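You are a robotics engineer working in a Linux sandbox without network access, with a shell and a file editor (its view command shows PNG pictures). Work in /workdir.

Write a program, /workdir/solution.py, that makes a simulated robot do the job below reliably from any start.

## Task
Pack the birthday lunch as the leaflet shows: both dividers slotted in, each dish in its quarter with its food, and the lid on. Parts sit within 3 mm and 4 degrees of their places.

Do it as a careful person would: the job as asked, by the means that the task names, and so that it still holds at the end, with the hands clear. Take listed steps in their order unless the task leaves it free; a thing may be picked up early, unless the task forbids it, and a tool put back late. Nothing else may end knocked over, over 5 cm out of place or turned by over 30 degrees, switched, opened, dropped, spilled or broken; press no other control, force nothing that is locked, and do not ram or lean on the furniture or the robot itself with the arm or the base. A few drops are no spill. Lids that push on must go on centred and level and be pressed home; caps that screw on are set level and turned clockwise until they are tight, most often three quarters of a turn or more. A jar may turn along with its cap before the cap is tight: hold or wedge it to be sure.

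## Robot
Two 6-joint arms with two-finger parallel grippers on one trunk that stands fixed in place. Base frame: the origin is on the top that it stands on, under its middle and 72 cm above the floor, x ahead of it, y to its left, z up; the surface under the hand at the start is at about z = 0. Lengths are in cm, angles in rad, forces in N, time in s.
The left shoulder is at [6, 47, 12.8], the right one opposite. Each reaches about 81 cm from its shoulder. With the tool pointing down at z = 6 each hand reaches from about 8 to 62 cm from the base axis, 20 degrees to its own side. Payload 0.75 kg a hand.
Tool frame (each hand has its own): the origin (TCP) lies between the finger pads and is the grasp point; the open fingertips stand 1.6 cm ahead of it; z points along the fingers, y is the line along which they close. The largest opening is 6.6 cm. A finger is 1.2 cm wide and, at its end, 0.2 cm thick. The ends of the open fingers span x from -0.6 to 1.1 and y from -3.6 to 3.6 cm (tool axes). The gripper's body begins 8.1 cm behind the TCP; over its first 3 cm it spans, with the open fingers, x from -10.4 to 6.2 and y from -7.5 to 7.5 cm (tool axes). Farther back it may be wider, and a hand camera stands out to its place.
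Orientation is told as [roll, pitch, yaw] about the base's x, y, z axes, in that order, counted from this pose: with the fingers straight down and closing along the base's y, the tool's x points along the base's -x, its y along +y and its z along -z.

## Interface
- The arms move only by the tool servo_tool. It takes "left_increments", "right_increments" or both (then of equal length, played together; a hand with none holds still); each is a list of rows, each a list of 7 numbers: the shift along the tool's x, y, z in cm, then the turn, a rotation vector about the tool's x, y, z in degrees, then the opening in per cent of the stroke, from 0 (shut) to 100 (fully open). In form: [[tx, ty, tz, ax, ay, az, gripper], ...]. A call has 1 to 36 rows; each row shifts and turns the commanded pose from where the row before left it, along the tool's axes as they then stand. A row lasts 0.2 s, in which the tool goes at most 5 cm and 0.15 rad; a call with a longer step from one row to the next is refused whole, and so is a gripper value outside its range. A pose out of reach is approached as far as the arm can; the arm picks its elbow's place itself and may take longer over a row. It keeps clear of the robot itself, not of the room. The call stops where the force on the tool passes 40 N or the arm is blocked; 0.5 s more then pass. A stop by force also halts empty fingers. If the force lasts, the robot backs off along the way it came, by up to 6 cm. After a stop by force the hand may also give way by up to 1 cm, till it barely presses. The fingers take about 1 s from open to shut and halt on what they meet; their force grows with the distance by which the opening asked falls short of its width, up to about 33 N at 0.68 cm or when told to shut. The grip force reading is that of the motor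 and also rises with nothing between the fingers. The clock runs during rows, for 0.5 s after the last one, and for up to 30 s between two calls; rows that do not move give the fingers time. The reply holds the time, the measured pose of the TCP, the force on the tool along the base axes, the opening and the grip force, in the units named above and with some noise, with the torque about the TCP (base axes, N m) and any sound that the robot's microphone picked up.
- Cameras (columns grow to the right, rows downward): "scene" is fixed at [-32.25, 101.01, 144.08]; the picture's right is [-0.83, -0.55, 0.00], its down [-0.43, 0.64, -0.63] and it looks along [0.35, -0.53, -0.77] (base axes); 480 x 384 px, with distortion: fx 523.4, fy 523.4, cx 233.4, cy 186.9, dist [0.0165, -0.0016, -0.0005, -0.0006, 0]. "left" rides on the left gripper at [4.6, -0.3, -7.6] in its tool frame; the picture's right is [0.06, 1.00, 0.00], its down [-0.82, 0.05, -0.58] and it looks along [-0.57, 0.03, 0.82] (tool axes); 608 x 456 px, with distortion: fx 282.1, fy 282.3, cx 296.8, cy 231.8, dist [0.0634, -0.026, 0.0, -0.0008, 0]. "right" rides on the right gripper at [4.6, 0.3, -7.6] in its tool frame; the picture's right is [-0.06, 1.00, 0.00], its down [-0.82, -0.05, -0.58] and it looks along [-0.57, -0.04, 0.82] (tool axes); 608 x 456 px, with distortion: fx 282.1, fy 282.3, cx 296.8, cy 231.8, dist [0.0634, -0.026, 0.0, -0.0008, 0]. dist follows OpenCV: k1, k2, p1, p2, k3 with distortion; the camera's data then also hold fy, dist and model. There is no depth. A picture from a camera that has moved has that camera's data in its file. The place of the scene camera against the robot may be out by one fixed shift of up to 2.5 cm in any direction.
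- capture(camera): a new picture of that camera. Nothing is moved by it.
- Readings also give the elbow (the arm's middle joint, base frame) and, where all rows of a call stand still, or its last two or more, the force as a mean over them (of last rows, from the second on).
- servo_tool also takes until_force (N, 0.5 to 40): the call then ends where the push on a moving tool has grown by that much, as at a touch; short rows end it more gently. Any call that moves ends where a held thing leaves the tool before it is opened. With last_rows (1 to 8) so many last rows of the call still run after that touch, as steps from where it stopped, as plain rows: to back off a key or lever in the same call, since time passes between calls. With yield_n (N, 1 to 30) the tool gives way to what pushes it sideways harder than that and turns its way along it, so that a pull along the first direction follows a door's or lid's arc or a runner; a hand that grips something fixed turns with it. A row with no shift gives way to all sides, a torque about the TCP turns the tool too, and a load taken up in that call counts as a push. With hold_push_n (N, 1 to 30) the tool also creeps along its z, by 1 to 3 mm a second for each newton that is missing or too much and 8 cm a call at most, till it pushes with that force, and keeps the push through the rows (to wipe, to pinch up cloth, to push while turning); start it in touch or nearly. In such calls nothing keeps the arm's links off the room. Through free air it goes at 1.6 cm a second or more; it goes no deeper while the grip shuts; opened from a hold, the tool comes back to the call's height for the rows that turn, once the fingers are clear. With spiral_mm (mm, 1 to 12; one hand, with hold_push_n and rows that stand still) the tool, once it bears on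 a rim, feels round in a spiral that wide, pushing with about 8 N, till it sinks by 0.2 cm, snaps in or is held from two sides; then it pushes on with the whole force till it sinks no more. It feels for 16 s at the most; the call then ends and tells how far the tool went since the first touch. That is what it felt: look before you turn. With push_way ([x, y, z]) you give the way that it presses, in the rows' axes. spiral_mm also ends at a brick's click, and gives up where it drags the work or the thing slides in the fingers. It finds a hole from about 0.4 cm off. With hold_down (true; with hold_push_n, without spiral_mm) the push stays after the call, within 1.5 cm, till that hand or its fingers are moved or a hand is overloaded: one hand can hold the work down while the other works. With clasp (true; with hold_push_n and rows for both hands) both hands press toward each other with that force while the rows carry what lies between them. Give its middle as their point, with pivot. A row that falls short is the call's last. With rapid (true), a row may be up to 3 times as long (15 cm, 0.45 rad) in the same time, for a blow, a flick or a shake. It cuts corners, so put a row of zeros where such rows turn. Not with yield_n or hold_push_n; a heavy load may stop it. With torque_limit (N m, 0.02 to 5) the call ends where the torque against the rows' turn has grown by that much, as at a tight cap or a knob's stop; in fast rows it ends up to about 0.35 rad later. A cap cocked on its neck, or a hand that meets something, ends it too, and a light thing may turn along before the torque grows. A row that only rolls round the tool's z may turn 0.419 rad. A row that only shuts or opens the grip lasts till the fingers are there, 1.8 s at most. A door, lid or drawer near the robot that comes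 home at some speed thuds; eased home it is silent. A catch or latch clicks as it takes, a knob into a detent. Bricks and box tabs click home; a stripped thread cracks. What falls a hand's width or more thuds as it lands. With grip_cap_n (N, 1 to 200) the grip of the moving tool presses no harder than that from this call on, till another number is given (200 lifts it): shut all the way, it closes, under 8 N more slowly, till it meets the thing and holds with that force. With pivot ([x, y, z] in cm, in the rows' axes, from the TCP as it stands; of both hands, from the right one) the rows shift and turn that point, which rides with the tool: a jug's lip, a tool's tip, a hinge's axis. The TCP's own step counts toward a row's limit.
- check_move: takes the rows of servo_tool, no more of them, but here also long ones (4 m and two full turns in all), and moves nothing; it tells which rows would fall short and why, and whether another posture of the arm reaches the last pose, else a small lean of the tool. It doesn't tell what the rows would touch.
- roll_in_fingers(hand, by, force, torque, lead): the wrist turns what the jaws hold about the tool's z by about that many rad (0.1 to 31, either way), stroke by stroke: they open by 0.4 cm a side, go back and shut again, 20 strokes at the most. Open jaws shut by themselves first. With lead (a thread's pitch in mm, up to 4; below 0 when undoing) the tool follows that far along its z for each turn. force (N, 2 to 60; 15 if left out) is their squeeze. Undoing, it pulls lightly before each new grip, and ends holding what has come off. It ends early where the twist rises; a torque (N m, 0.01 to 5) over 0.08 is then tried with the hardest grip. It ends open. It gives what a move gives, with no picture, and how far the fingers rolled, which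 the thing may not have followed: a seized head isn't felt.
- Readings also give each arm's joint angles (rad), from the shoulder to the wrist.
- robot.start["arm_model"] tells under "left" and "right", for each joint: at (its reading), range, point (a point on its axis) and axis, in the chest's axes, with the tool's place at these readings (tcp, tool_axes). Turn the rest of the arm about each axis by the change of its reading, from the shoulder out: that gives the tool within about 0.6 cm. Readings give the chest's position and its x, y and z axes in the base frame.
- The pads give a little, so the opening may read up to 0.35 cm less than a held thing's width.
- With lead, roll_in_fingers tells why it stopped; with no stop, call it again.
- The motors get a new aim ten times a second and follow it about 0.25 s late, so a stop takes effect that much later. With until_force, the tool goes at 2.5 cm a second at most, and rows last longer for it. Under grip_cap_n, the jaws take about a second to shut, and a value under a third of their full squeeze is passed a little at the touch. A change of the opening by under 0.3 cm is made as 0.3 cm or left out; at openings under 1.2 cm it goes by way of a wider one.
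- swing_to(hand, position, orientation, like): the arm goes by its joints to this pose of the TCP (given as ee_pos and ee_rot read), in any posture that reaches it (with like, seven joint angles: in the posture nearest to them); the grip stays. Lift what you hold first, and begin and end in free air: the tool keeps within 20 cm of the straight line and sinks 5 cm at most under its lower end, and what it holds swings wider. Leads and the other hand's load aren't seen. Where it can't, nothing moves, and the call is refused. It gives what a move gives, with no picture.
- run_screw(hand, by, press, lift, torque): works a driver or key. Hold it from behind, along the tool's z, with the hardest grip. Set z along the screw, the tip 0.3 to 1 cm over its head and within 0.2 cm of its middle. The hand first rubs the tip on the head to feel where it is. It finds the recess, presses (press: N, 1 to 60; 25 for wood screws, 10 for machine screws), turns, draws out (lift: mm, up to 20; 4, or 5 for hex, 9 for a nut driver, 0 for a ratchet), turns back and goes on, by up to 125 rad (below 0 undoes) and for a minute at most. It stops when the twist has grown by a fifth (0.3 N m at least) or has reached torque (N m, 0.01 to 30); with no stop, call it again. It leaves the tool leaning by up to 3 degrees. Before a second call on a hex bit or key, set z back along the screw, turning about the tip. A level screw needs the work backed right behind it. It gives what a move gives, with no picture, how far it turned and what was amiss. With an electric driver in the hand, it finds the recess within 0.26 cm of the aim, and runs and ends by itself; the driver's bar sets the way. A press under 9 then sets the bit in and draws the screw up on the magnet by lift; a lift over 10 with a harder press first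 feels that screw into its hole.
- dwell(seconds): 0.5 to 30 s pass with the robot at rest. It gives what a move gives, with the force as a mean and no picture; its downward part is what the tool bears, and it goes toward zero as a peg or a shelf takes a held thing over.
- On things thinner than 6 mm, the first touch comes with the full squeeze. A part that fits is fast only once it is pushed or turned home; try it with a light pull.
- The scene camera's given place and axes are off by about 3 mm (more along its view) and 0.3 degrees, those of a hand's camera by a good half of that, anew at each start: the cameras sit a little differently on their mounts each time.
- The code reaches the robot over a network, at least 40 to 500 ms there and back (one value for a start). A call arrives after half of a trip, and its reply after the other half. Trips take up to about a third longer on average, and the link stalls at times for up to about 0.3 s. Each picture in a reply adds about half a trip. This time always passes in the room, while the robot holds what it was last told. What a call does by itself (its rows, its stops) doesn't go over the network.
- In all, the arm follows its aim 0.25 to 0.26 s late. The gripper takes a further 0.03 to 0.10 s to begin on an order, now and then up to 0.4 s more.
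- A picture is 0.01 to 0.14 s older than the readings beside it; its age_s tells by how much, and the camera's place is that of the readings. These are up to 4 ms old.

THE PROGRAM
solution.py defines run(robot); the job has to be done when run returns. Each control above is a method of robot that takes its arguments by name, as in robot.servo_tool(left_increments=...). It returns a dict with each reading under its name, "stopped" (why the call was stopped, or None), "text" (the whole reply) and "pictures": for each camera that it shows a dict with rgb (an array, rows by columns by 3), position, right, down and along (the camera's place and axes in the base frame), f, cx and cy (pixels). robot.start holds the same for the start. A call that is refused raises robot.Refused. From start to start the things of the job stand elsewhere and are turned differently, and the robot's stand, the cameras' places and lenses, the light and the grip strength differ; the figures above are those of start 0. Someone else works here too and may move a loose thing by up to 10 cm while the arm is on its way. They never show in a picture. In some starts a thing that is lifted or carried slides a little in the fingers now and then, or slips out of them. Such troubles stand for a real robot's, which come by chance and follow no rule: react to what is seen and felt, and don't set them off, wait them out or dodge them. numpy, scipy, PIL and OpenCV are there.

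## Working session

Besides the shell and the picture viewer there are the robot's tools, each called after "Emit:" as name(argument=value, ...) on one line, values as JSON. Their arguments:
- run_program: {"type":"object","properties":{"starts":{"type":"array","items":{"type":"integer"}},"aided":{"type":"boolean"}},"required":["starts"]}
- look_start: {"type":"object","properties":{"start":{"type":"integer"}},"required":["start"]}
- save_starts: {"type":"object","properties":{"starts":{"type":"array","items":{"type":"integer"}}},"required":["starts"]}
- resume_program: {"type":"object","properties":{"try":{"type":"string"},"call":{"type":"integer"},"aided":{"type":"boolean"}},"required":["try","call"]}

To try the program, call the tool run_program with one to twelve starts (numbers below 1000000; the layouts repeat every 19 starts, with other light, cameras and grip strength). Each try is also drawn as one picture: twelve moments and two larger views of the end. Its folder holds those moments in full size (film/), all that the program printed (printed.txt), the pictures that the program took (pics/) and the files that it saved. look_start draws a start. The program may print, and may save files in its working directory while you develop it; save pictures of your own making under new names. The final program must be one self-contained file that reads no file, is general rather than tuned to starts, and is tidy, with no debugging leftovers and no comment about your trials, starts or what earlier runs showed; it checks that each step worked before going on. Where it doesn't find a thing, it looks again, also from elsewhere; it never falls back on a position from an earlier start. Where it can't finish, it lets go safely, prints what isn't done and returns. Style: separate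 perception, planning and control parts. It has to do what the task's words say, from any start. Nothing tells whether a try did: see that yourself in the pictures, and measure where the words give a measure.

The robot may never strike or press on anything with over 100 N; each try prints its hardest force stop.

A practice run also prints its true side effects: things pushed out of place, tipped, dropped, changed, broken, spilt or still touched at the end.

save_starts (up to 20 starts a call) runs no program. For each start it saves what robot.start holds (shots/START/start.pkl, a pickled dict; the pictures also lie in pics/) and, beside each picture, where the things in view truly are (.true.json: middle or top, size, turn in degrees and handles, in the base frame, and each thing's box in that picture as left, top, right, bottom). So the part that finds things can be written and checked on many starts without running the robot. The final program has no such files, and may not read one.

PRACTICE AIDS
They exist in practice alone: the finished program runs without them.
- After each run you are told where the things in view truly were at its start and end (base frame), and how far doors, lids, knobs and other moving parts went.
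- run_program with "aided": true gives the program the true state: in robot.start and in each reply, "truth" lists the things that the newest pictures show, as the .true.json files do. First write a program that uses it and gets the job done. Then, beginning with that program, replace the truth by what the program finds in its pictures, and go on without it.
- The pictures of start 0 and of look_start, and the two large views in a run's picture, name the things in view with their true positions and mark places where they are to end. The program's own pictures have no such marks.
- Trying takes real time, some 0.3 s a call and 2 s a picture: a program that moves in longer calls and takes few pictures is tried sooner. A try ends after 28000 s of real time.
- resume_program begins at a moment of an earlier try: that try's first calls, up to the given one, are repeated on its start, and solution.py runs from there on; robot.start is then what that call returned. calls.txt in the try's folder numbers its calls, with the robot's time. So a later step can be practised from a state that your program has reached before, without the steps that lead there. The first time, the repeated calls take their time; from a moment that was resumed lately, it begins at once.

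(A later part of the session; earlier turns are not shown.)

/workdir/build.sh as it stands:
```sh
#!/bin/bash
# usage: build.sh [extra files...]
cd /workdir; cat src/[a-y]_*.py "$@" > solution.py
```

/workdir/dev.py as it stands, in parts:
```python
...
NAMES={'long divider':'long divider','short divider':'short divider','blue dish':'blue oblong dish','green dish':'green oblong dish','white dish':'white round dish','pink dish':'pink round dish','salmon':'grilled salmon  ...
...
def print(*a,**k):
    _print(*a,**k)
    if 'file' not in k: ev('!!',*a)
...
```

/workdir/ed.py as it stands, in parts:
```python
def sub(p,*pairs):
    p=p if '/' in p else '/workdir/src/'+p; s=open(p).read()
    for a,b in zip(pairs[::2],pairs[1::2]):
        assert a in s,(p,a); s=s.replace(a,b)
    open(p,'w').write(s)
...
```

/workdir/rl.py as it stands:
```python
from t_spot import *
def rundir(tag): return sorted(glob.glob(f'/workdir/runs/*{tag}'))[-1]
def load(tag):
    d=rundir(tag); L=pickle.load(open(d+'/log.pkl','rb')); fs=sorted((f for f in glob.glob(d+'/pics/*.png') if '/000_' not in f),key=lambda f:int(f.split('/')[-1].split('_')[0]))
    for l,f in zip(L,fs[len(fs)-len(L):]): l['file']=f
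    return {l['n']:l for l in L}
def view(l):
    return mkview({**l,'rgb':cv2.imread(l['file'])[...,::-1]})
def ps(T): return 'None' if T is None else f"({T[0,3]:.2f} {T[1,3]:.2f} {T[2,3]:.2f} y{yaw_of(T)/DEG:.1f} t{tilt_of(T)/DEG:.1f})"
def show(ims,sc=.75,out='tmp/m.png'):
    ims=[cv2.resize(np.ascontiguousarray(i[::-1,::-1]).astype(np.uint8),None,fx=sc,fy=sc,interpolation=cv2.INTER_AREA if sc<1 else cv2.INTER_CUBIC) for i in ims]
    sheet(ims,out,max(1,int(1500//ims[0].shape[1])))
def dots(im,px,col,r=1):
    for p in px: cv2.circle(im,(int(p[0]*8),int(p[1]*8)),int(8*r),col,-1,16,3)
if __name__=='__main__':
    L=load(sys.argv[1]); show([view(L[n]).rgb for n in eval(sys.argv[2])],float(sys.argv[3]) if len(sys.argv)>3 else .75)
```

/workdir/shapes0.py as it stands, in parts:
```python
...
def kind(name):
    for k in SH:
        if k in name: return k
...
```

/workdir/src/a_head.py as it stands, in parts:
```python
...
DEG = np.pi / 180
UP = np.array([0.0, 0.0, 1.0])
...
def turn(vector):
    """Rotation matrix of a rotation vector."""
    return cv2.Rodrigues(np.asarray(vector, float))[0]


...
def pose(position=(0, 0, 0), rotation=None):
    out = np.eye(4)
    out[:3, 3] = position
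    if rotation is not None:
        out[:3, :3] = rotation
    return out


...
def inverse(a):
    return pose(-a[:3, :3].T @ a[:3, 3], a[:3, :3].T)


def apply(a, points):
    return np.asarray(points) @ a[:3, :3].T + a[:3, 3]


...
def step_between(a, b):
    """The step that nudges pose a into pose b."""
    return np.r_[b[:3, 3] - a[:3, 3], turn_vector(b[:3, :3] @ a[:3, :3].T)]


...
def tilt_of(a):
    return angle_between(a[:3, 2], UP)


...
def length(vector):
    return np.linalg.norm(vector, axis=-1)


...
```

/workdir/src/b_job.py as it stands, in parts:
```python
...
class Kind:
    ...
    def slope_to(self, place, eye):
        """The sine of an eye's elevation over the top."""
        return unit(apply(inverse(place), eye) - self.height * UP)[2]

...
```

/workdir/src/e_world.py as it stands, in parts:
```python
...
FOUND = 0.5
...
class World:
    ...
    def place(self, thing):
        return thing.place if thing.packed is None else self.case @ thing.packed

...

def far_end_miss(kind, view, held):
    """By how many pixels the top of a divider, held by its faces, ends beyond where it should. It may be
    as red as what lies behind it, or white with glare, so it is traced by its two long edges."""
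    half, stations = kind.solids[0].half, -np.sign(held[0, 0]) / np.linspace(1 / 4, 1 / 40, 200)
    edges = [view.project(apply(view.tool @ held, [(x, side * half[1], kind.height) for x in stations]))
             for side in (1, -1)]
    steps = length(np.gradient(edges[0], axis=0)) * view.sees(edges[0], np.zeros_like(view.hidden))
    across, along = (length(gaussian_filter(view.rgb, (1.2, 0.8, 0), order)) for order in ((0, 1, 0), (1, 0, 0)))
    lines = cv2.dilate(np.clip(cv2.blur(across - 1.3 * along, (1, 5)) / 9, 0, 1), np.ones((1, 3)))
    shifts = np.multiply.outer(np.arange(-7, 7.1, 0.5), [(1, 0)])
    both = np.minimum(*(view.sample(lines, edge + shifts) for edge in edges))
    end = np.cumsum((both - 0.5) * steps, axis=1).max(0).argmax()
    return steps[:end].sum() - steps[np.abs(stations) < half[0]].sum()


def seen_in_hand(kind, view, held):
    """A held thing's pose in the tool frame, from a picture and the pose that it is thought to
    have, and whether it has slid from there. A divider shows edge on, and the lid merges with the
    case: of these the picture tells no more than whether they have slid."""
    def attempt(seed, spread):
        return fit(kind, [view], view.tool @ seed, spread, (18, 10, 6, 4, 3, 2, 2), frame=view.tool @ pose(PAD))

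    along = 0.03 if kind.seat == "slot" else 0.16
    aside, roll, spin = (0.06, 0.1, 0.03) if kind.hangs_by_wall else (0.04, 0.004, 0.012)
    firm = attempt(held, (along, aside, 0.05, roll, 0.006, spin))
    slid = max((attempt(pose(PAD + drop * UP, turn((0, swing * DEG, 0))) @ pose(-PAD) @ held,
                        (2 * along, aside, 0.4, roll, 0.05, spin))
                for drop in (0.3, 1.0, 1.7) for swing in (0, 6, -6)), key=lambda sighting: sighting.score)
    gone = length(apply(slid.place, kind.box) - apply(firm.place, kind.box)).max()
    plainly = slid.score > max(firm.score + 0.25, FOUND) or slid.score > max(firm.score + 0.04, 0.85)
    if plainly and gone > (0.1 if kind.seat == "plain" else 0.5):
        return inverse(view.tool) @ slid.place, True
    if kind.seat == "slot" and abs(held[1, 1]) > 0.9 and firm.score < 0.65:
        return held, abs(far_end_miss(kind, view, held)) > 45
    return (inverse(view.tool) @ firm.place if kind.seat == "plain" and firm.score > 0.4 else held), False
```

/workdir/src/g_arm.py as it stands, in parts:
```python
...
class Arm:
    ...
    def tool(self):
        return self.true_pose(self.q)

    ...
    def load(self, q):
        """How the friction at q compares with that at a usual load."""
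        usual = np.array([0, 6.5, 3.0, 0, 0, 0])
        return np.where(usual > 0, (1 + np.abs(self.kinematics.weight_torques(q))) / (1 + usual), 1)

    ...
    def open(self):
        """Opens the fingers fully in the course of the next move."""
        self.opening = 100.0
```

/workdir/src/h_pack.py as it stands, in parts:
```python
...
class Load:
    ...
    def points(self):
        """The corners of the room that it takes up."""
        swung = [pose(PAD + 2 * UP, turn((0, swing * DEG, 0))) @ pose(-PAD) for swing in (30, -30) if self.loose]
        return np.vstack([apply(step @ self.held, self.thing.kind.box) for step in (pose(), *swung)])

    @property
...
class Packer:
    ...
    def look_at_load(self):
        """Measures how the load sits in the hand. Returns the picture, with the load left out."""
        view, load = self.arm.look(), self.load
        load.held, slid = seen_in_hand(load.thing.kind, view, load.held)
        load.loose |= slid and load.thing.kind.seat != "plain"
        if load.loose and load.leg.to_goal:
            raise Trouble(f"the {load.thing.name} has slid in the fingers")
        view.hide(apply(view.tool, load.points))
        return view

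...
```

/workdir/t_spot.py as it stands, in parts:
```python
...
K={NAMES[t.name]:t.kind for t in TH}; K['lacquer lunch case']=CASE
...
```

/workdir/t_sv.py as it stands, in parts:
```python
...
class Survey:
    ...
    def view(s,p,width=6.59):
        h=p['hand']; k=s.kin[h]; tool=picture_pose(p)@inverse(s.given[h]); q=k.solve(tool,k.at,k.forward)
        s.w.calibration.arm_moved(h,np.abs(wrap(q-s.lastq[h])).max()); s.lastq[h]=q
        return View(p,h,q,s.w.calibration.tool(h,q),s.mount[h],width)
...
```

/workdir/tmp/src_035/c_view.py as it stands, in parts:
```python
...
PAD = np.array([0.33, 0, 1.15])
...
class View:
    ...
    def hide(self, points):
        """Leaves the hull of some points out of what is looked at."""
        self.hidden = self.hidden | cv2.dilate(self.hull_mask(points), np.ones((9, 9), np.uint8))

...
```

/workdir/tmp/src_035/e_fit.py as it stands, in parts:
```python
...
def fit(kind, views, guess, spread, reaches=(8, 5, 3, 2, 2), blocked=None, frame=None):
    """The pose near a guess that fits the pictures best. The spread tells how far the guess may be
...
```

View /workdir/tmp/m.png

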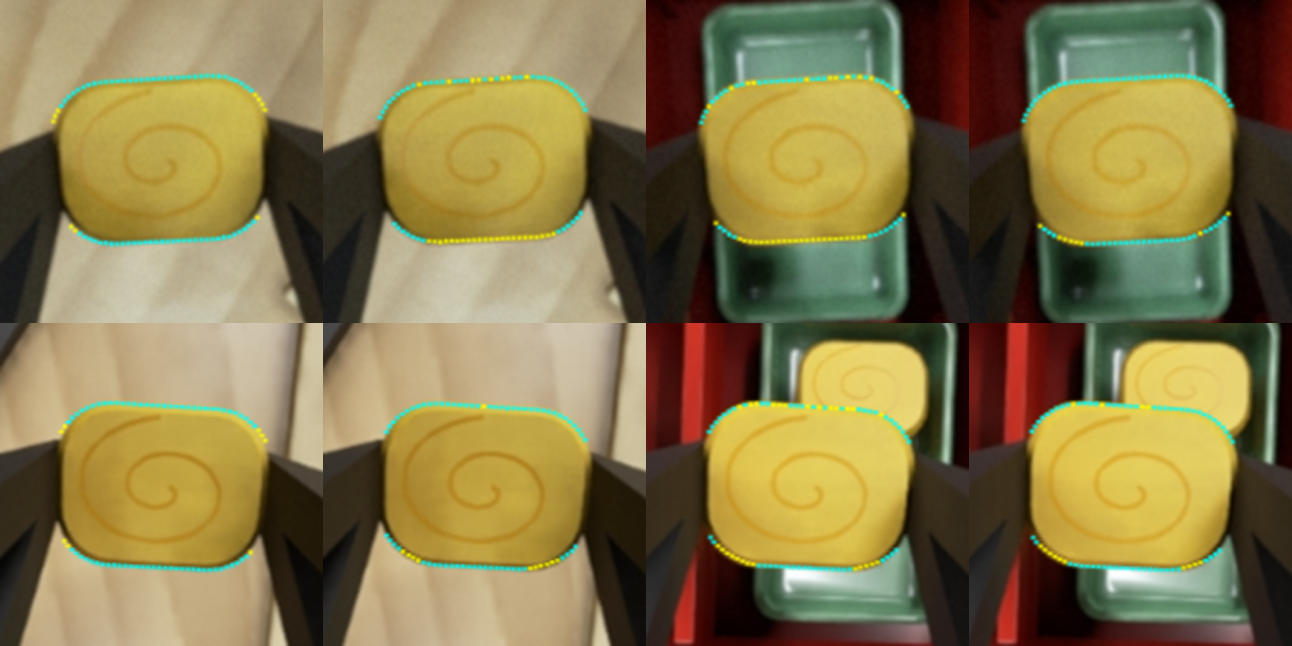

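```bash
cd /workdir && cat > tmp/ihs.py <<'E'
from t_in import *
import pickle
rows=[]
for d in sorted(glob.glob('runs/047_*')+glob.glob('runs/035_*')+glob.glob('runs/034_*')):
    tag=d[5:]; L=load(tag)
    for line in open(d+'/events.txt'):
        m=re.match(r'(\d+) +inhand SLID',line)
        if not m or int(m[1]) not in L: continue
        l=L[int(m[1])]
        if not l['load'] or l['load']=='lid' or 'divider' in l['load']: continue
        k=K[NAMES[l['load']]]; v=view(l); held=l['held']
        aside, roll, spin = (0.06, 0.1, 0.03) if k.hangs_by_wall else (0.04, 0.004, 0.012)
        def attempt(seed,spread): return fit(k,[v],v.tool@seed,spread,(18,10,6,4,3,2,2),frame=v.tool@pose(PAD))
        firm=attempt(held,(.16,aside,.05,roll,.006,spin))
        slid=max((attempt(pose(PAD+dd*UP,turn((0,s*DEG,0)))@pose(-PAD)@held,(.32,aside,.4,roll,.05,spin)) for dd in (.3,1,1.7) for s in (0,6,-6)),key=lambda s:s.score)
        ts=[t for t in l['truth'] if t['name']==NAMES[l['load']]]
        if not ts: continue
        t=min(ts,key=lambda t:length(np.array(t['centre'])-firm.place[:3,3]))
        st=step_between(inverse(v.tool)@firm.place@pose(k.middle),inverse(v.tool)@slid.place@pose(k.middle))
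        zs=[apply(p,k.middle)[2]-t['centre'][2] for p in (firm.place,slid.place)]
        print(f"{tag[:3]}{tag[9:]:>4} {m[1]:>4} {l['load'][:5]} f{firm.score:.2f} s{slid.score:.2f} step x{st[0]:+.2f} z{st[2]:+.2f} sw{st[4]/DEG:+5.1f} | tilt firm {tilt_of(firm.place)/DEG:4.1f} slid {tilt_of(slid.place)/DEG:4.1f} true {t['tilt']:2} | dz {zs[0]:+.2f} {zs[1]:+.2f} slope {k.slope_to(firm.place,v.eye):.2f}")
E
./py tmp/ihs.py > tmp/ihs.txt; wc -l tmp/ihs.txt; awk '{f=substr($5,2); s=substr($6,2); if (s-f<0.25) print}' tmp/ihs.txt | sort -k4,4 | cut -c1-125 | head -70
```

```text
103 tmp/ihs.txt
034 114  220 blue  f0.79 s0.91 step x+0.00 z-0.08 sw +0.2 | tilt firm  8.3 slid  9.5 true 10 | dz +0.02 +0.11 slope 0.83
034 115  262 blue  f0.83 s0.90 step x-0.01 z+0.07 sw -0.6 | tilt firm  9.0 slid  7.4 true 10 | dz -0.05 -0.12 slope 0.85
035 134  326 blue  f0.72 s0.96 step x-0.00 z+0.32 sw -0.2 | tilt firm 13.6 slid  9.8 true 10 | dz +0.40 +0.08 slope 0.88
035 138  286 blue  f0.93 s0.98 step x+0.01 z-0.05 sw +0.3 | tilt firm  8.9 slid  9.8 true  9 | dz +0.02 +0.08 slope 0.88
035 139  300 blue  f0.78 s0.89 step x+0.01 z+0.22 sw -0.1 | tilt firm 10.4 slid  6.5 true 10 | dz -0.07 -0.30 slope 0.84
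035 146  354 blue  f0.90 s0.96 step x+0.02 z-0.04 sw +0.6 | tilt firm  9.9 slid 10.9 true 10 | dz +0.03 +0.07 slope 0.84
035 148  337 blue  f0.89 s0.97 step x+0.45 z-0.18 sw -0.9 | tilt firm 59.3 slid 60.8 true 61 | dz +0.27 +0.12 slope 0.95
035 151  270 blue  f0.86 s0.93 step x+0.00 z-0.08 sw -0.2 | tilt firm  8.0 slid  8.7 true  9 | dz +0.04 +0.11 slope 0.94
035 151  314 blue  f0.85 s0.90 step x-0.00 z+0.08 sw +0.0 | tilt firm  9.4 slid  8.1 true 10 | dz +0.09 -0.00 slope 0.87
035 151  317 blue  f0.89 s0.96 step x+0.00 z-0.06 sw +0.2 | tilt firm  8.9 slid  9.7 true 10 | dz +0.01 +0.08 slope 0.88
047 176  295 blue  f0.72 s0.94 step x+0.00 z+0.36 sw +0.1 | tilt firm 14.4 slid  9.8 true 10 | dz +0.40 +0.04 slope 0.85
047 177  313 blue  f0.80 s0.91 step x-0.01 z+0.16 sw -0.6 | tilt firm  9.5 slid  6.3 true  9 | dz -0.06 -0.22 slope 0.84
047 177  335 blue  f0.82 s0.89 step x+0.01 z-0.06 sw +0.1 | tilt firm 10.7 slid 11.4 true 10 | dz +0.20 +0.26 slope 0.82
047 178  277 blue  f0.86 s0.94 step x+0.05 z-0.04 sw +0.0 | tilt firm  7.9 slid  8.8 true  9 | dz +0.02 +0.06 slope 0.92
047 179  230 blue  f0.90 s0.96 step x+0.00 z-0.07 sw +0.4 | tilt firm 10.4 slid 11.2 true 11 | dz +0.00 +0.07 slope 0.81
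047 184  358 blue  f0.84 s0.89 step x-0.00 z+0.06 sw +0.2 | tilt firm  8.7 slid  8.2 true 10 | dz +0.01 -0.06 slope 0.86
047 186  346 blue  f0.78 s0.95 step x-0.01 z+0.10 sw -0.0 | tilt firm 11.2 slid 10.5 true 11 | dz +0.17 +0.07 slope 0.81
034 114  184 green f0.83 s0.91 step x+0.03 z+0.05 sw -1.9 | tilt firm 10.5 slid 10.3 true  9 | dz -0.04 -0.10 slope 0.74
034 114  187 green f0.83 s0.93 step x+0.05 z-0.06 sw +1.3 | tilt firm  8.4 slid 10.3 true  9 | dz +0.00 +0.06 slope 0.77
034 115  209 green f0.79 s0.88 step x-0.01 z+0.12 sw -0.3 | tilt firm  9.1 slid  6.7 true 10 | dz -0.04 -0.17 slope 0.85
034 115  233 green f0.79 s0.89 step x+0.01 z-0.06 sw +0.1 | tilt firm 10.5 slid 11.2 true 10 | dz +0.17 +0.23 slope 0.87
034 117  186 green f0.79 s0.91 step x-0.00 z+0.07 sw -0.5 | tilt firm 10.7 slid  9.7 true  9 | dz +0.18 +0.11 slope 0.88
034 122  202 green f0.80 s0.88 step x-0.02 z+0.06 sw -0.3 | tilt firm  8.6 slid  6.8 true  9 | dz -0.12 -0.18 slope 0.88
034 124  234 green f0.82 s0.90 step x+0.00 z+0.16 sw +0.0 | tilt firm  9.8 slid  7.1 true 10 | dz +0.12 -0.04 slope 0.84
034 131  244 green f0.78 s0.89 step x-0.00 z+0.09 sw -0.0 | tilt firm  9.2 slid  7.9 true 10 | dz +0.08 -0.00 slope 0.89
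035 138  211 green f0.84 s0.88 step x+0.01 z+0.07 sw -0.7 | tilt firm  8.9 slid  7.9 true  9 | dz +0.08 +0.01 slope 0.92
035 144  209 green f0.87 s0.93 step x-0.00 z+0.04 sw -0.4 | tilt firm  8.0 slid  6.9 true 10 | dz +0.05 +0.01 slope 0.85
035 144  212 green f0.84 s0.92 step x-0.01 z-0.16 sw -0.5 | tilt firm  6.8 slid  9.1 true 10 | dz -0.12 +0.04 slope 0.86
035 149  232 green f0.84 s0.92 step x-0.01 z-0.17 sw +0.7 | tilt firm  7.7 slid  9.8 true 10 | dz +0.08 +0.24 slope 0.92
035 149  297 green f0.80 s0.85 step x+0.00 z+0.13 sw -0.2 | tilt firm  9.8 slid  7.8 true 10 | dz +0.06 -0.07 slope 0.88
035 151  237 green f0.83 s0.92 step x+0.01 z-0.06 sw +2.1 | tilt firm  8.8 slid 11.7 true 10 | dz +0.26 +0.32 slope 0.87
047 177  273 green f0.78 s0.87 step x-0.00 z-0.19 sw +0.1 | tilt firm  6.3 slid  9.3 true  9 | dz +0.11 +0.30 slope 0.88
047 178  218 green f0.85 s0.91 step x-0.00 z+0.11 sw -0.4 | tilt firm  9.1 slid  6.7 true 10 | dz +0.02 -0.10 slope 0.86
047 179  190 green f0.79 s0.88 step x+0.03 z-0.08 sw +1.2 | tilt firm 10.0 slid 12.4 true 10 | dz +0.12 +0.20 slope 0.84
047 179  195 green f0.90 s0.98 step x-0.02 z+0.04 sw -1.1 | tilt firm 11.7 slid 10.5 true 10 | dz +0.14 +0.10 slope 0.82
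047 180  223 green f0.84 s0.90 step x-0.01 z+0.05 sw +0.3 | tilt firm  9.8 slid  9.6 true  9 | dz +0.20 +0.14 slope 0.91
047 180  252 green f0.81 s0.85 step x+0.00 z+0.14 sw -0.4 | tilt firm 10.0 slid  7.3 true 10 | dz +0.06 -0.08 slope 0.87
047 182  182 green f0.72 s0.86 step x+0.09 z+0.03 sw -0.2 | tilt firm  7.1 slid 10.3 true 10 | dz -0.09 -0.12 slope 0.85
034 114  307 omele f0.79 s0.86 step x-0.07 z+0.17 sw +0.3 | tilt firm  0.3 slid  0.1 true  0 | dz -0.01 -0.19 slope 0.97
034 117  277 omele f0.83 s0.90 step x-0.04 z+0.07 sw +1.9 | tilt firm 18.2 slid 20.0 true 18 | dz -0.15 -0.23 slope 0.96
034 117  313 omele f0.85 s0.90 step x-0.02 z+0.04 sw +1.8 | tilt firm  0.3 slid  1.9 true  0 | dz -0.02 -0.07 slope 0.96
034 118  388 omele f0.82 s0.88 step x-0.04 z+0.06 sw +2.4 | tilt firm  0.6 slid  1.9 true  1 | dz -0.03 -0.09 slope 0.89
034 118  411 omele f0.83 s0.87 step x-0.04 z+0.07 sw +2.3 | tilt firm  0.4 slid  2.2 true  0 | dz +0.06 -0.02 slope 0.89
034 118  443 omele f0.79 s0.91 step x-0.17 z+0.14 sw -7.3 | tilt firm  0.2 slid  7.4 true  0 | dz -0.07 -0.26 slope 0.99
034 118  446 omele f0.78 s0.87 step x+0.01 z+0.19 sw +5.3 | tilt firm  0.1 slid  5.2 true  7 | dz -0.22 -0.40 slope 1.00
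034 118  453 omele f0.71 s0.87 step x+0.03 z-0.15 sw -2.2 | tilt firm  0.7 slid  2.9 true  1 | dz -0.31 -0.15 slope 0.99
034 121  342 omele f0.77 s0.86 step x-0.06 z+0.33 sw +1.1 | tilt firm  0.3 slid  0.8 true  0 | dz -0.12 -0.44 slope 1.00
034 121  361 omele f0.81 s0.87 step x-0.03 z+0.04 sw +2.4 | tilt firm  0.1 slid  2.3 true  0 | dz +0.03 -0.02 slope 0.92
034 121  391 omele f0.69 s0.86 step x-0.02 z+0.39 sw +4.8 | tilt firm  0.3 slid  4.6 true  1 | dz -0.05 -0.42 slope 1.00
034 121  430 omele f0.75 s0.85 step x-0.06 z+0.10 sw +4.5 | tilt firm  0.3 slid  4.5 true  0 | dz +0.01 -0.09 slope 0.93
034 122  329 omele f0.72 s0.86 step x-0.12 z+0.08 sw -7.5 | tilt firm  0.6 slid  8.0 true  1 | dz -0.07 -0.18 slope 0.99
034 124  356 omele f0.82 s0.87 step x-0.09 z+0.18 sw +1.7 | tilt firm  0.4 slid  1.8 true  0 | dz +0.03 -0.14 slope 0.89
034 129  344 omele f0.87 s0.92 step x-0.07 z+0.15 sw +0.5 | tilt firm  0.2 slid  0.7 true  0 | dz -0.09 -0.26 slope 0.98
035 135  405 omele f0.82 s0.89 step x-0.17 z+0.13 sw -7.2 | tilt firm  0.4 slid  7.2 true  0 | dz -0.11 -0.28 slope 0.99
035 136  286 omele f0.81 s0.90 step x-0.04 z+0.07 sw +2.0 | tilt firm 17.7 slid 19.7 true 17 | dz -0.04 -0.12 slope 0.95
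035 136  332 omele f0.83 s0.88 step x-0.06 z+0.11 sw +1.9 | tilt firm  0.2 slid  2.1 true  0 | dz -0.04 -0.16 slope 0.96
035 141  254 omele f0.84 s0.89 step x-0.06 z+0.11 sw +1.6 | tilt firm  0.6 slid  1.8 true  1 | dz +0.02 -0.10 slope 0.93
035 141  317 omele f0.76 s0.87 step x-0.14 z+0.13 sw -7.0 | tilt firm  0.7 slid  7.4 true  0 | dz -0.08 -0.25 slope 0.99
035 144  273 omele f0.77 s0.86 step x-0.08 z+0.13 sw +4.9 | tilt firm  0.8 slid  5.4 true  1 | dz -0.03 -0.17 slope 0.93
035 146  389 omele f0.79 s0.89 step x-0.13 z+0.04 sw-13.8 | tilt firm  0.5 slid 14.3 true  0 | dz -0.18 -0.28 slope 1.00
035 146  410 omele f0.82 s0.87 step x-0.04 z+0.05 sw +4.0 | tilt firm  0.2 slid  3.8 true  0 | dz -0.02 -0.07 slope 0.89
035 146  461 omele f0.79 s0.85 step x-0.02 z-0.02 sw +4.9 | tilt firm  0.1 slid  5.0 true  0 | dz -0.04 -0.02 slope 0.90
035 149  456 omele f0.74 s0.86 step x-0.14 z+0.22 sw -6.2 | tilt firm  0.3 slid  6.5 true  3 | dz +0.08 -0.18 slope 1.00
035 151  340 omele f0.82 s0.86 step x-0.09 z-0.11 sw-10.6 | tilt firm  0.3 slid 10.9 true  0 | dz -0.00 +0.06 slope 1.00
035 151  347 omele f0.74 s0.88 step x-0.05 z+0.12 sw -4.7 | tilt firm  0.2 slid  4.8 true 11 | dz -0.09 -0.22 slope 0.98
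035 151  388 omele f0.82 s0.88 step x-0.09 z+0.01 sw -5.9 | tilt firm  1.0 slid  6.0 true  0 | dz +0.04 +0.00 slope 0.99
035 151  394 omele f0.81 s0.87 step x+0.05 z+0.18 sw +5.9 | tilt firm  0.3 slid  6.0 true  6 | dz -0.17 -0.31 slope 1.00
035 151  451 omele f0.83 s0.88 step x-0.02 z-0.01 sw +3.9 | tilt firm  0.2 slid  3.7 true  0 | dz +0.00 +0.02 slope 0.89
047 176  412 omele f0.90 s0.95 step x-0.07 z+0.15 sw +0.6 | tilt firm  0.5 slid  1.1 true  0 | dz -0.08 -0.24 slope 0.96
047 177  516 omele f0.80 s0.86 step x+0.02 z-0.07 sw +2.0 | tilt firm  0.1 slid  2.1 true  0 | dz -0.11 -0.04 slope 0.89
```

```bash
cd /workdir && awk '{f=substr($5,2); s=substr($6,2); if (s-f>=0.25 || ($4!="blue" && $4!="green" && $4!="omele")) print}' tmp/ihs.txt | sort -k4,4 | cut -c1-112
```

```text
034 122  267 blue  f0.55 s0.93 step x-0.00 z+0.41 sw -0.0 | tilt firm  1.0 slid  8.6 true  9 | dz +0.45 +0.05 sl
035 136  254 blue  f0.53 s0.98 step x+0.00 z+0.10 sw +0.1 | tilt firm  7.9 slid 10.9 true 11 | dz +0.20 +0.10 sl
035 139  365 blue  f0.32 s0.89 step x+0.21 z+0.37 sw +9.1 | tilt firm 48.9 slid 56.3 true 56 | dz +0.43 +0.31 sl
035 146  325 blue  f0.52 s0.92 step x-0.02 z+0.45 sw -0.8 | tilt firm  1.7 slid  8.5 true 10 | dz +0.24 -0.20 sl
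035 148  305 blue  f0.39 s0.94 step x-0.04 z+0.86 sw -0.4 | tilt firm  1.8 slid 10.4 true 11 | dz +0.88 +0.04 sl
047 179  227 blue  f0.41 s0.87 step x+0.01 z+0.18 sw -0.5 | tilt firm  7.2 slid  8.8 true 11 | dz +0.04 -0.14 sl
035 149  235 green f0.59 s0.90 step x-0.00 z+0.36 sw -0.1 | tilt firm 12.9 slid  9.4 true  9 | dz +0.49 +0.14 sl
034 129  284 omele f0.45 s0.87 step x-0.32 z+0.64 sw +4.8 | tilt firm  0.2 slid  4.6 true  0 | dz +0.19 -0.45 sl
035 146  436 omele f0.40 s0.85 step x-0.22 z+0.47 sw +4.0 | tilt firm  0.4 slid  3.7 true  0 | dz +0.10 -0.36 sl
035 149  453 omele f0.40 s0.91 step x-0.29 z+0.49 sw -7.2 | tilt firm  0.5 slid  7.6 true  3 | dz +0.41 -0.14 sl
034 126  124 pink  f0.85 s0.89 step x+0.04 z-0.06 sw +1.2 | tilt firm  0.1 slid  1.2 true  0 | dz +0.03 +0.09 sl
034 131  458 pumpk f0.42 s0.70 step x+0.23 z-0.50 sw +0.3 | tilt firm  0.2 slid  0.5 true  0 | dz -0.66 -0.15 sl
035 146  654 pumpk f0.46 s0.73 step x+0.06 z+0.12 sw +6.0 | tilt firm  1.0 slid  6.6 true  1 | dz -0.09 -0.21 sl
034 114  403 salmo f0.50 s0.76 step x-0.30 z+0.39 sw -0.5 | tilt firm  0.1 slid  0.6 true  1 | dz +0.14 -0.25 sl
034 116  621 salmo f0.39 s0.66 step x-0.40 z+0.56 sw -1.1 | tilt firm  0.3 slid  1.4 true  0 | dz +0.17 -0.39 sl
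034 131  402 salmo f0.74 s0.87 step x-0.06 z+0.15 sw -3.9 | tilt firm  0.6 slid  4.3 true  1 | dz +0.04 -0.11 sl
047 176  451 salmo f0.34 s0.78 step x-0.07 z+0.62 sw -2.8 | tilt firm  0.3 slid  2.9 true  0 | dz +0.51 -0.11 sl
047 177  649 salmo f0.43 s0.72 step x-0.25 z+0.39 sw -3.1 | tilt firm  0.5 slid  3.2 true  0 | dz +0.02 -0.37 sl
047 180  434 salmo f0.34 s0.66 step x-0.10 z+0.73 sw +1.2 | tilt firm  0.1 slid  1.3 true  0 | dz +0.30 -0.41 sl
047 180  440 salmo f0.52 s0.75 step x+0.08 z-0.16 sw -2.4 | tilt firm  0.4 slid  2.8 true  2 | dz -0.31 -0.16 sl
035 151  182 white f0.81 s0.94 step x-0.04 z+0.14 sw +0.3 | tilt firm  0.3 slid  0.5 true  0 | dz +0.25 +0.11 sl
047 176  197 white f0.72 s0.88 step x-0.05 z+0.00 sw -1.7 | tilt firm  1.0 slid  2.7 true  3 | dz +0.11 +0.12 sl
047 177  214 white f0.82 s0.90 step x+0.05 z-0.12 sw +0.2 | tilt firm  0.5 slid  0.3 true  0 | dz +0.19 +0.31 sl
```

```bash
cd /workdir && cat > tmp/e.py <<'E'
from ed import *
sub('src/e_world.py','''    firm = attempt(held, (along, aside, 0.05, roll, 0.006, spin))
    slid = max((attempt(pose(PAD + drop * UP, turn((0, swing * DEG, 0))) @ pose(-PAD) @ held,
                        (2 * along, aside, 0.4, roll, 0.05, spin))
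                for drop in (0.3, 1.0, 1.7) for swing in (0, 6, -6)), key=lambda sighting: sighting.score)
    gone = length(apply(slid.place, kind.box) - apply(firm.place, kind.box)).max()
    plainly = slid.score > max(firm.score + 0.25, FOUND) or slid.score > max(firm.score + 0.04, 0.85)
    if plainly and gone > (0.1 if kind.seat == "plain" else 0.5):
''','''    firm = attempt(held, (along, aside, 0.05, roll, 0.006, spin))
    # Food is held near its middle and hardly swings, and its round outline tells little of that.
    swings, pitch, lead = ((0,), 0.02, 0.25) if kind.is_food else ((0, 6, -6), 0.05, 0.04)
    slid = max((attempt(slipped(held, drop, swing * DEG), (2 * along, aside, 0.4, roll, pitch, spin))
                for drop in (0.3, 1.0, 1.7) for swing in swings), key=lambda sighting: sighting.score)
    gone = length(apply(slid.place, kind.box) - apply(firm.place, kind.box)).max()
    plainly = slid.score > max(firm.score + 0.25, FOUND) or slid.score > max(firm.score + lead, 0.85)
    if plainly and gone > (0.1 if kind.seat == "plain" else 0.5):
''','''def far_end_miss(''','''def slipped(held, drop, swing):
    """A held thing's pose in the tool frame, after it has sunk and swung between the pads."""
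    return pose(PAD + drop * UP, turn((0, swing, 0))) @ pose(-PAD) @ held


def far_end_miss(''')
sub('src/h_pack.py','''        """The corners of the room that it takes up."""
        swung = [pose(PAD + 2 * UP, turn((0, swing * DEG, 0))) @ pose(-PAD) for swing in (30, -30) if self.loose]
        return np.vstack([apply(step @ self.held, self.thing.kind.box) for step in (pose(), *swung)])
''','''        """The corners of the room that it needs. A divider hangs off its middle, and may swing down at any time."""
        swings = (30, -30) if self.loose or self.thing.kind.seat == "slot" else ()
        poses = [self.held] + [slipped(self.held, 2, swing * DEG) for swing in swings]
        return np.vstack([apply(held, self.thing.kind.box) for held in poses])
''','''        view.hide(apply(view.tool, load.points))
''','''        view.hide(apply(view.tool @ load.held, load.thing.kind.box))
''')
E
./py tmp/e.py && cat > tmp/ihs2.py <<'E'
from t_in import *
for line in open('tmp/ihs.txt'):
    a=line.split()
    if a[3] not in('omele','pumpk','salmo','rice'): continue
    if float(a[5][1:])-float(a[4][1:])<.2: continue
    l=load(f'{a[0]}_start{a[1]}')[int(a[2])]; k=K[NAMES[l['load']]]; v=view(l)
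    h,s=seen_in_hand(k,v,l['held']); p=v.tool@h
    t=min([t for t in l['truth'] if t['name']==NAMES[l['load']]],key=lambda t:length(np.array(t['centre'])-p[:3,3]))
    print(*a[:6],s,step_between(l['held']@pose(k.middle),h@pose(k.middle))[[0,2]],f"tilt {tilt_of(p)/DEG:.1f} true {t['tilt']} dz {apply(p,k.middle)[2]-t['centre'][2]:+.2f}")
E
./py tmp/ihs2.py; cat tmp/only_div.py; grep -n "^class Load" -A22 src/h_pack.py
```

```text
034 114 403 salmo f0.50 s0.76 False [-0.01  0.03] tilt 0.1 true 1 dz +0.14
034 116 621 salmo f0.39 s0.66 True [-0.41  0.64] tilt 1.5 true 0 dz -0.38
034 129 284 omele f0.45 s0.87 True [-0.21  0.7 ] tilt 0.7 true 0 dz -0.38
034 131 458 pumpk f0.42 s0.70 True [ 0.3  -0.62] tilt 0.3 true 0 dz -0.15
035 146 436 omele f0.40 s0.85 True [-0.09  0.62] tilt 0.7 true 0 dz -0.36
035 146 654 pumpk f0.46 s0.73 False [-0.25  0.09] tilt 1.0 true 1 dz -0.09
035 149 453 omele f0.40 s0.91 True [-0.2   0.62] tilt 1.4 true 3 dz -0.11
047 176 451 salmo f0.34 s0.78 True [-0.19  0.65] tilt 2.5 true 0 dz -0.12
047 177 649 salmo f0.43 s0.72 True [-0.28  0.33] tilt 1.5 true 0 dz -0.30
047 180 434 salmo f0.34 s0.66 True [-0.02  0.89] tilt 0.6 true 0 dz -0.43
047 180 440 salmo f0.52 s0.75 False [-0.21 -0.1 ] tilt 0.4 true 2 dz -0.31


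def _work(self):
    self.get_bearings()
    global MOST_TRIES
    MOST_TRIES = 3
    for thing in self.world.things[:NDIV]:
        self.pack(thing)
Packer.work = _work
NDIV = 1
13:class Load:
14-    """What the working hand holds."""
15-    thing: Thing
16-    leg: Leg
17-    held: np.ndarray     # its pose in the tool frame
18-    width: float         # the opening at which the fingers met it
19-    loose: bool = False  # whether it may have sunk and swung in the fingers by more than pictures tell
20-
21-    @property
22-    def points(self):
23-        """The corners of the room that it needs. A divider hangs off its middle, and may swing down at any time."""
24-        swings = (30, -30) if self.loose or self.thing.kind.seat == "slot" else ()
25-        poses = [self.held] + [slipped(self.held, 2, swing * DEG) for swing in swings]
26-        return np.vstack([apply(held, self.thing.kind.box) for held in poses])
27-
28-    @property
29-    def resting(self):
30-        """Its pose in the tool frame once it stands on something and no longer droops."""
31-        closing = self.held[:3, :3] @ self.leg.hold[:3, 1]
32-        return pose(PAD, turn((-np.arctan2(closing[2], closing[1]), 0, 0))) @ pose(-PAD) @ self.held
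33-
34-
35-class Packer:
```

```bash
cd /workdir && sed -i 's/NDIV = 1/NDIV = 2/; s/MOST_TRIES = 3/MOST_TRIES = 6/' tmp/only_div.py && ./build.sh dev.py tmp/only_div.py && ./py -c "import solution" && rm -f events.txt
```

```text
(no output)
```

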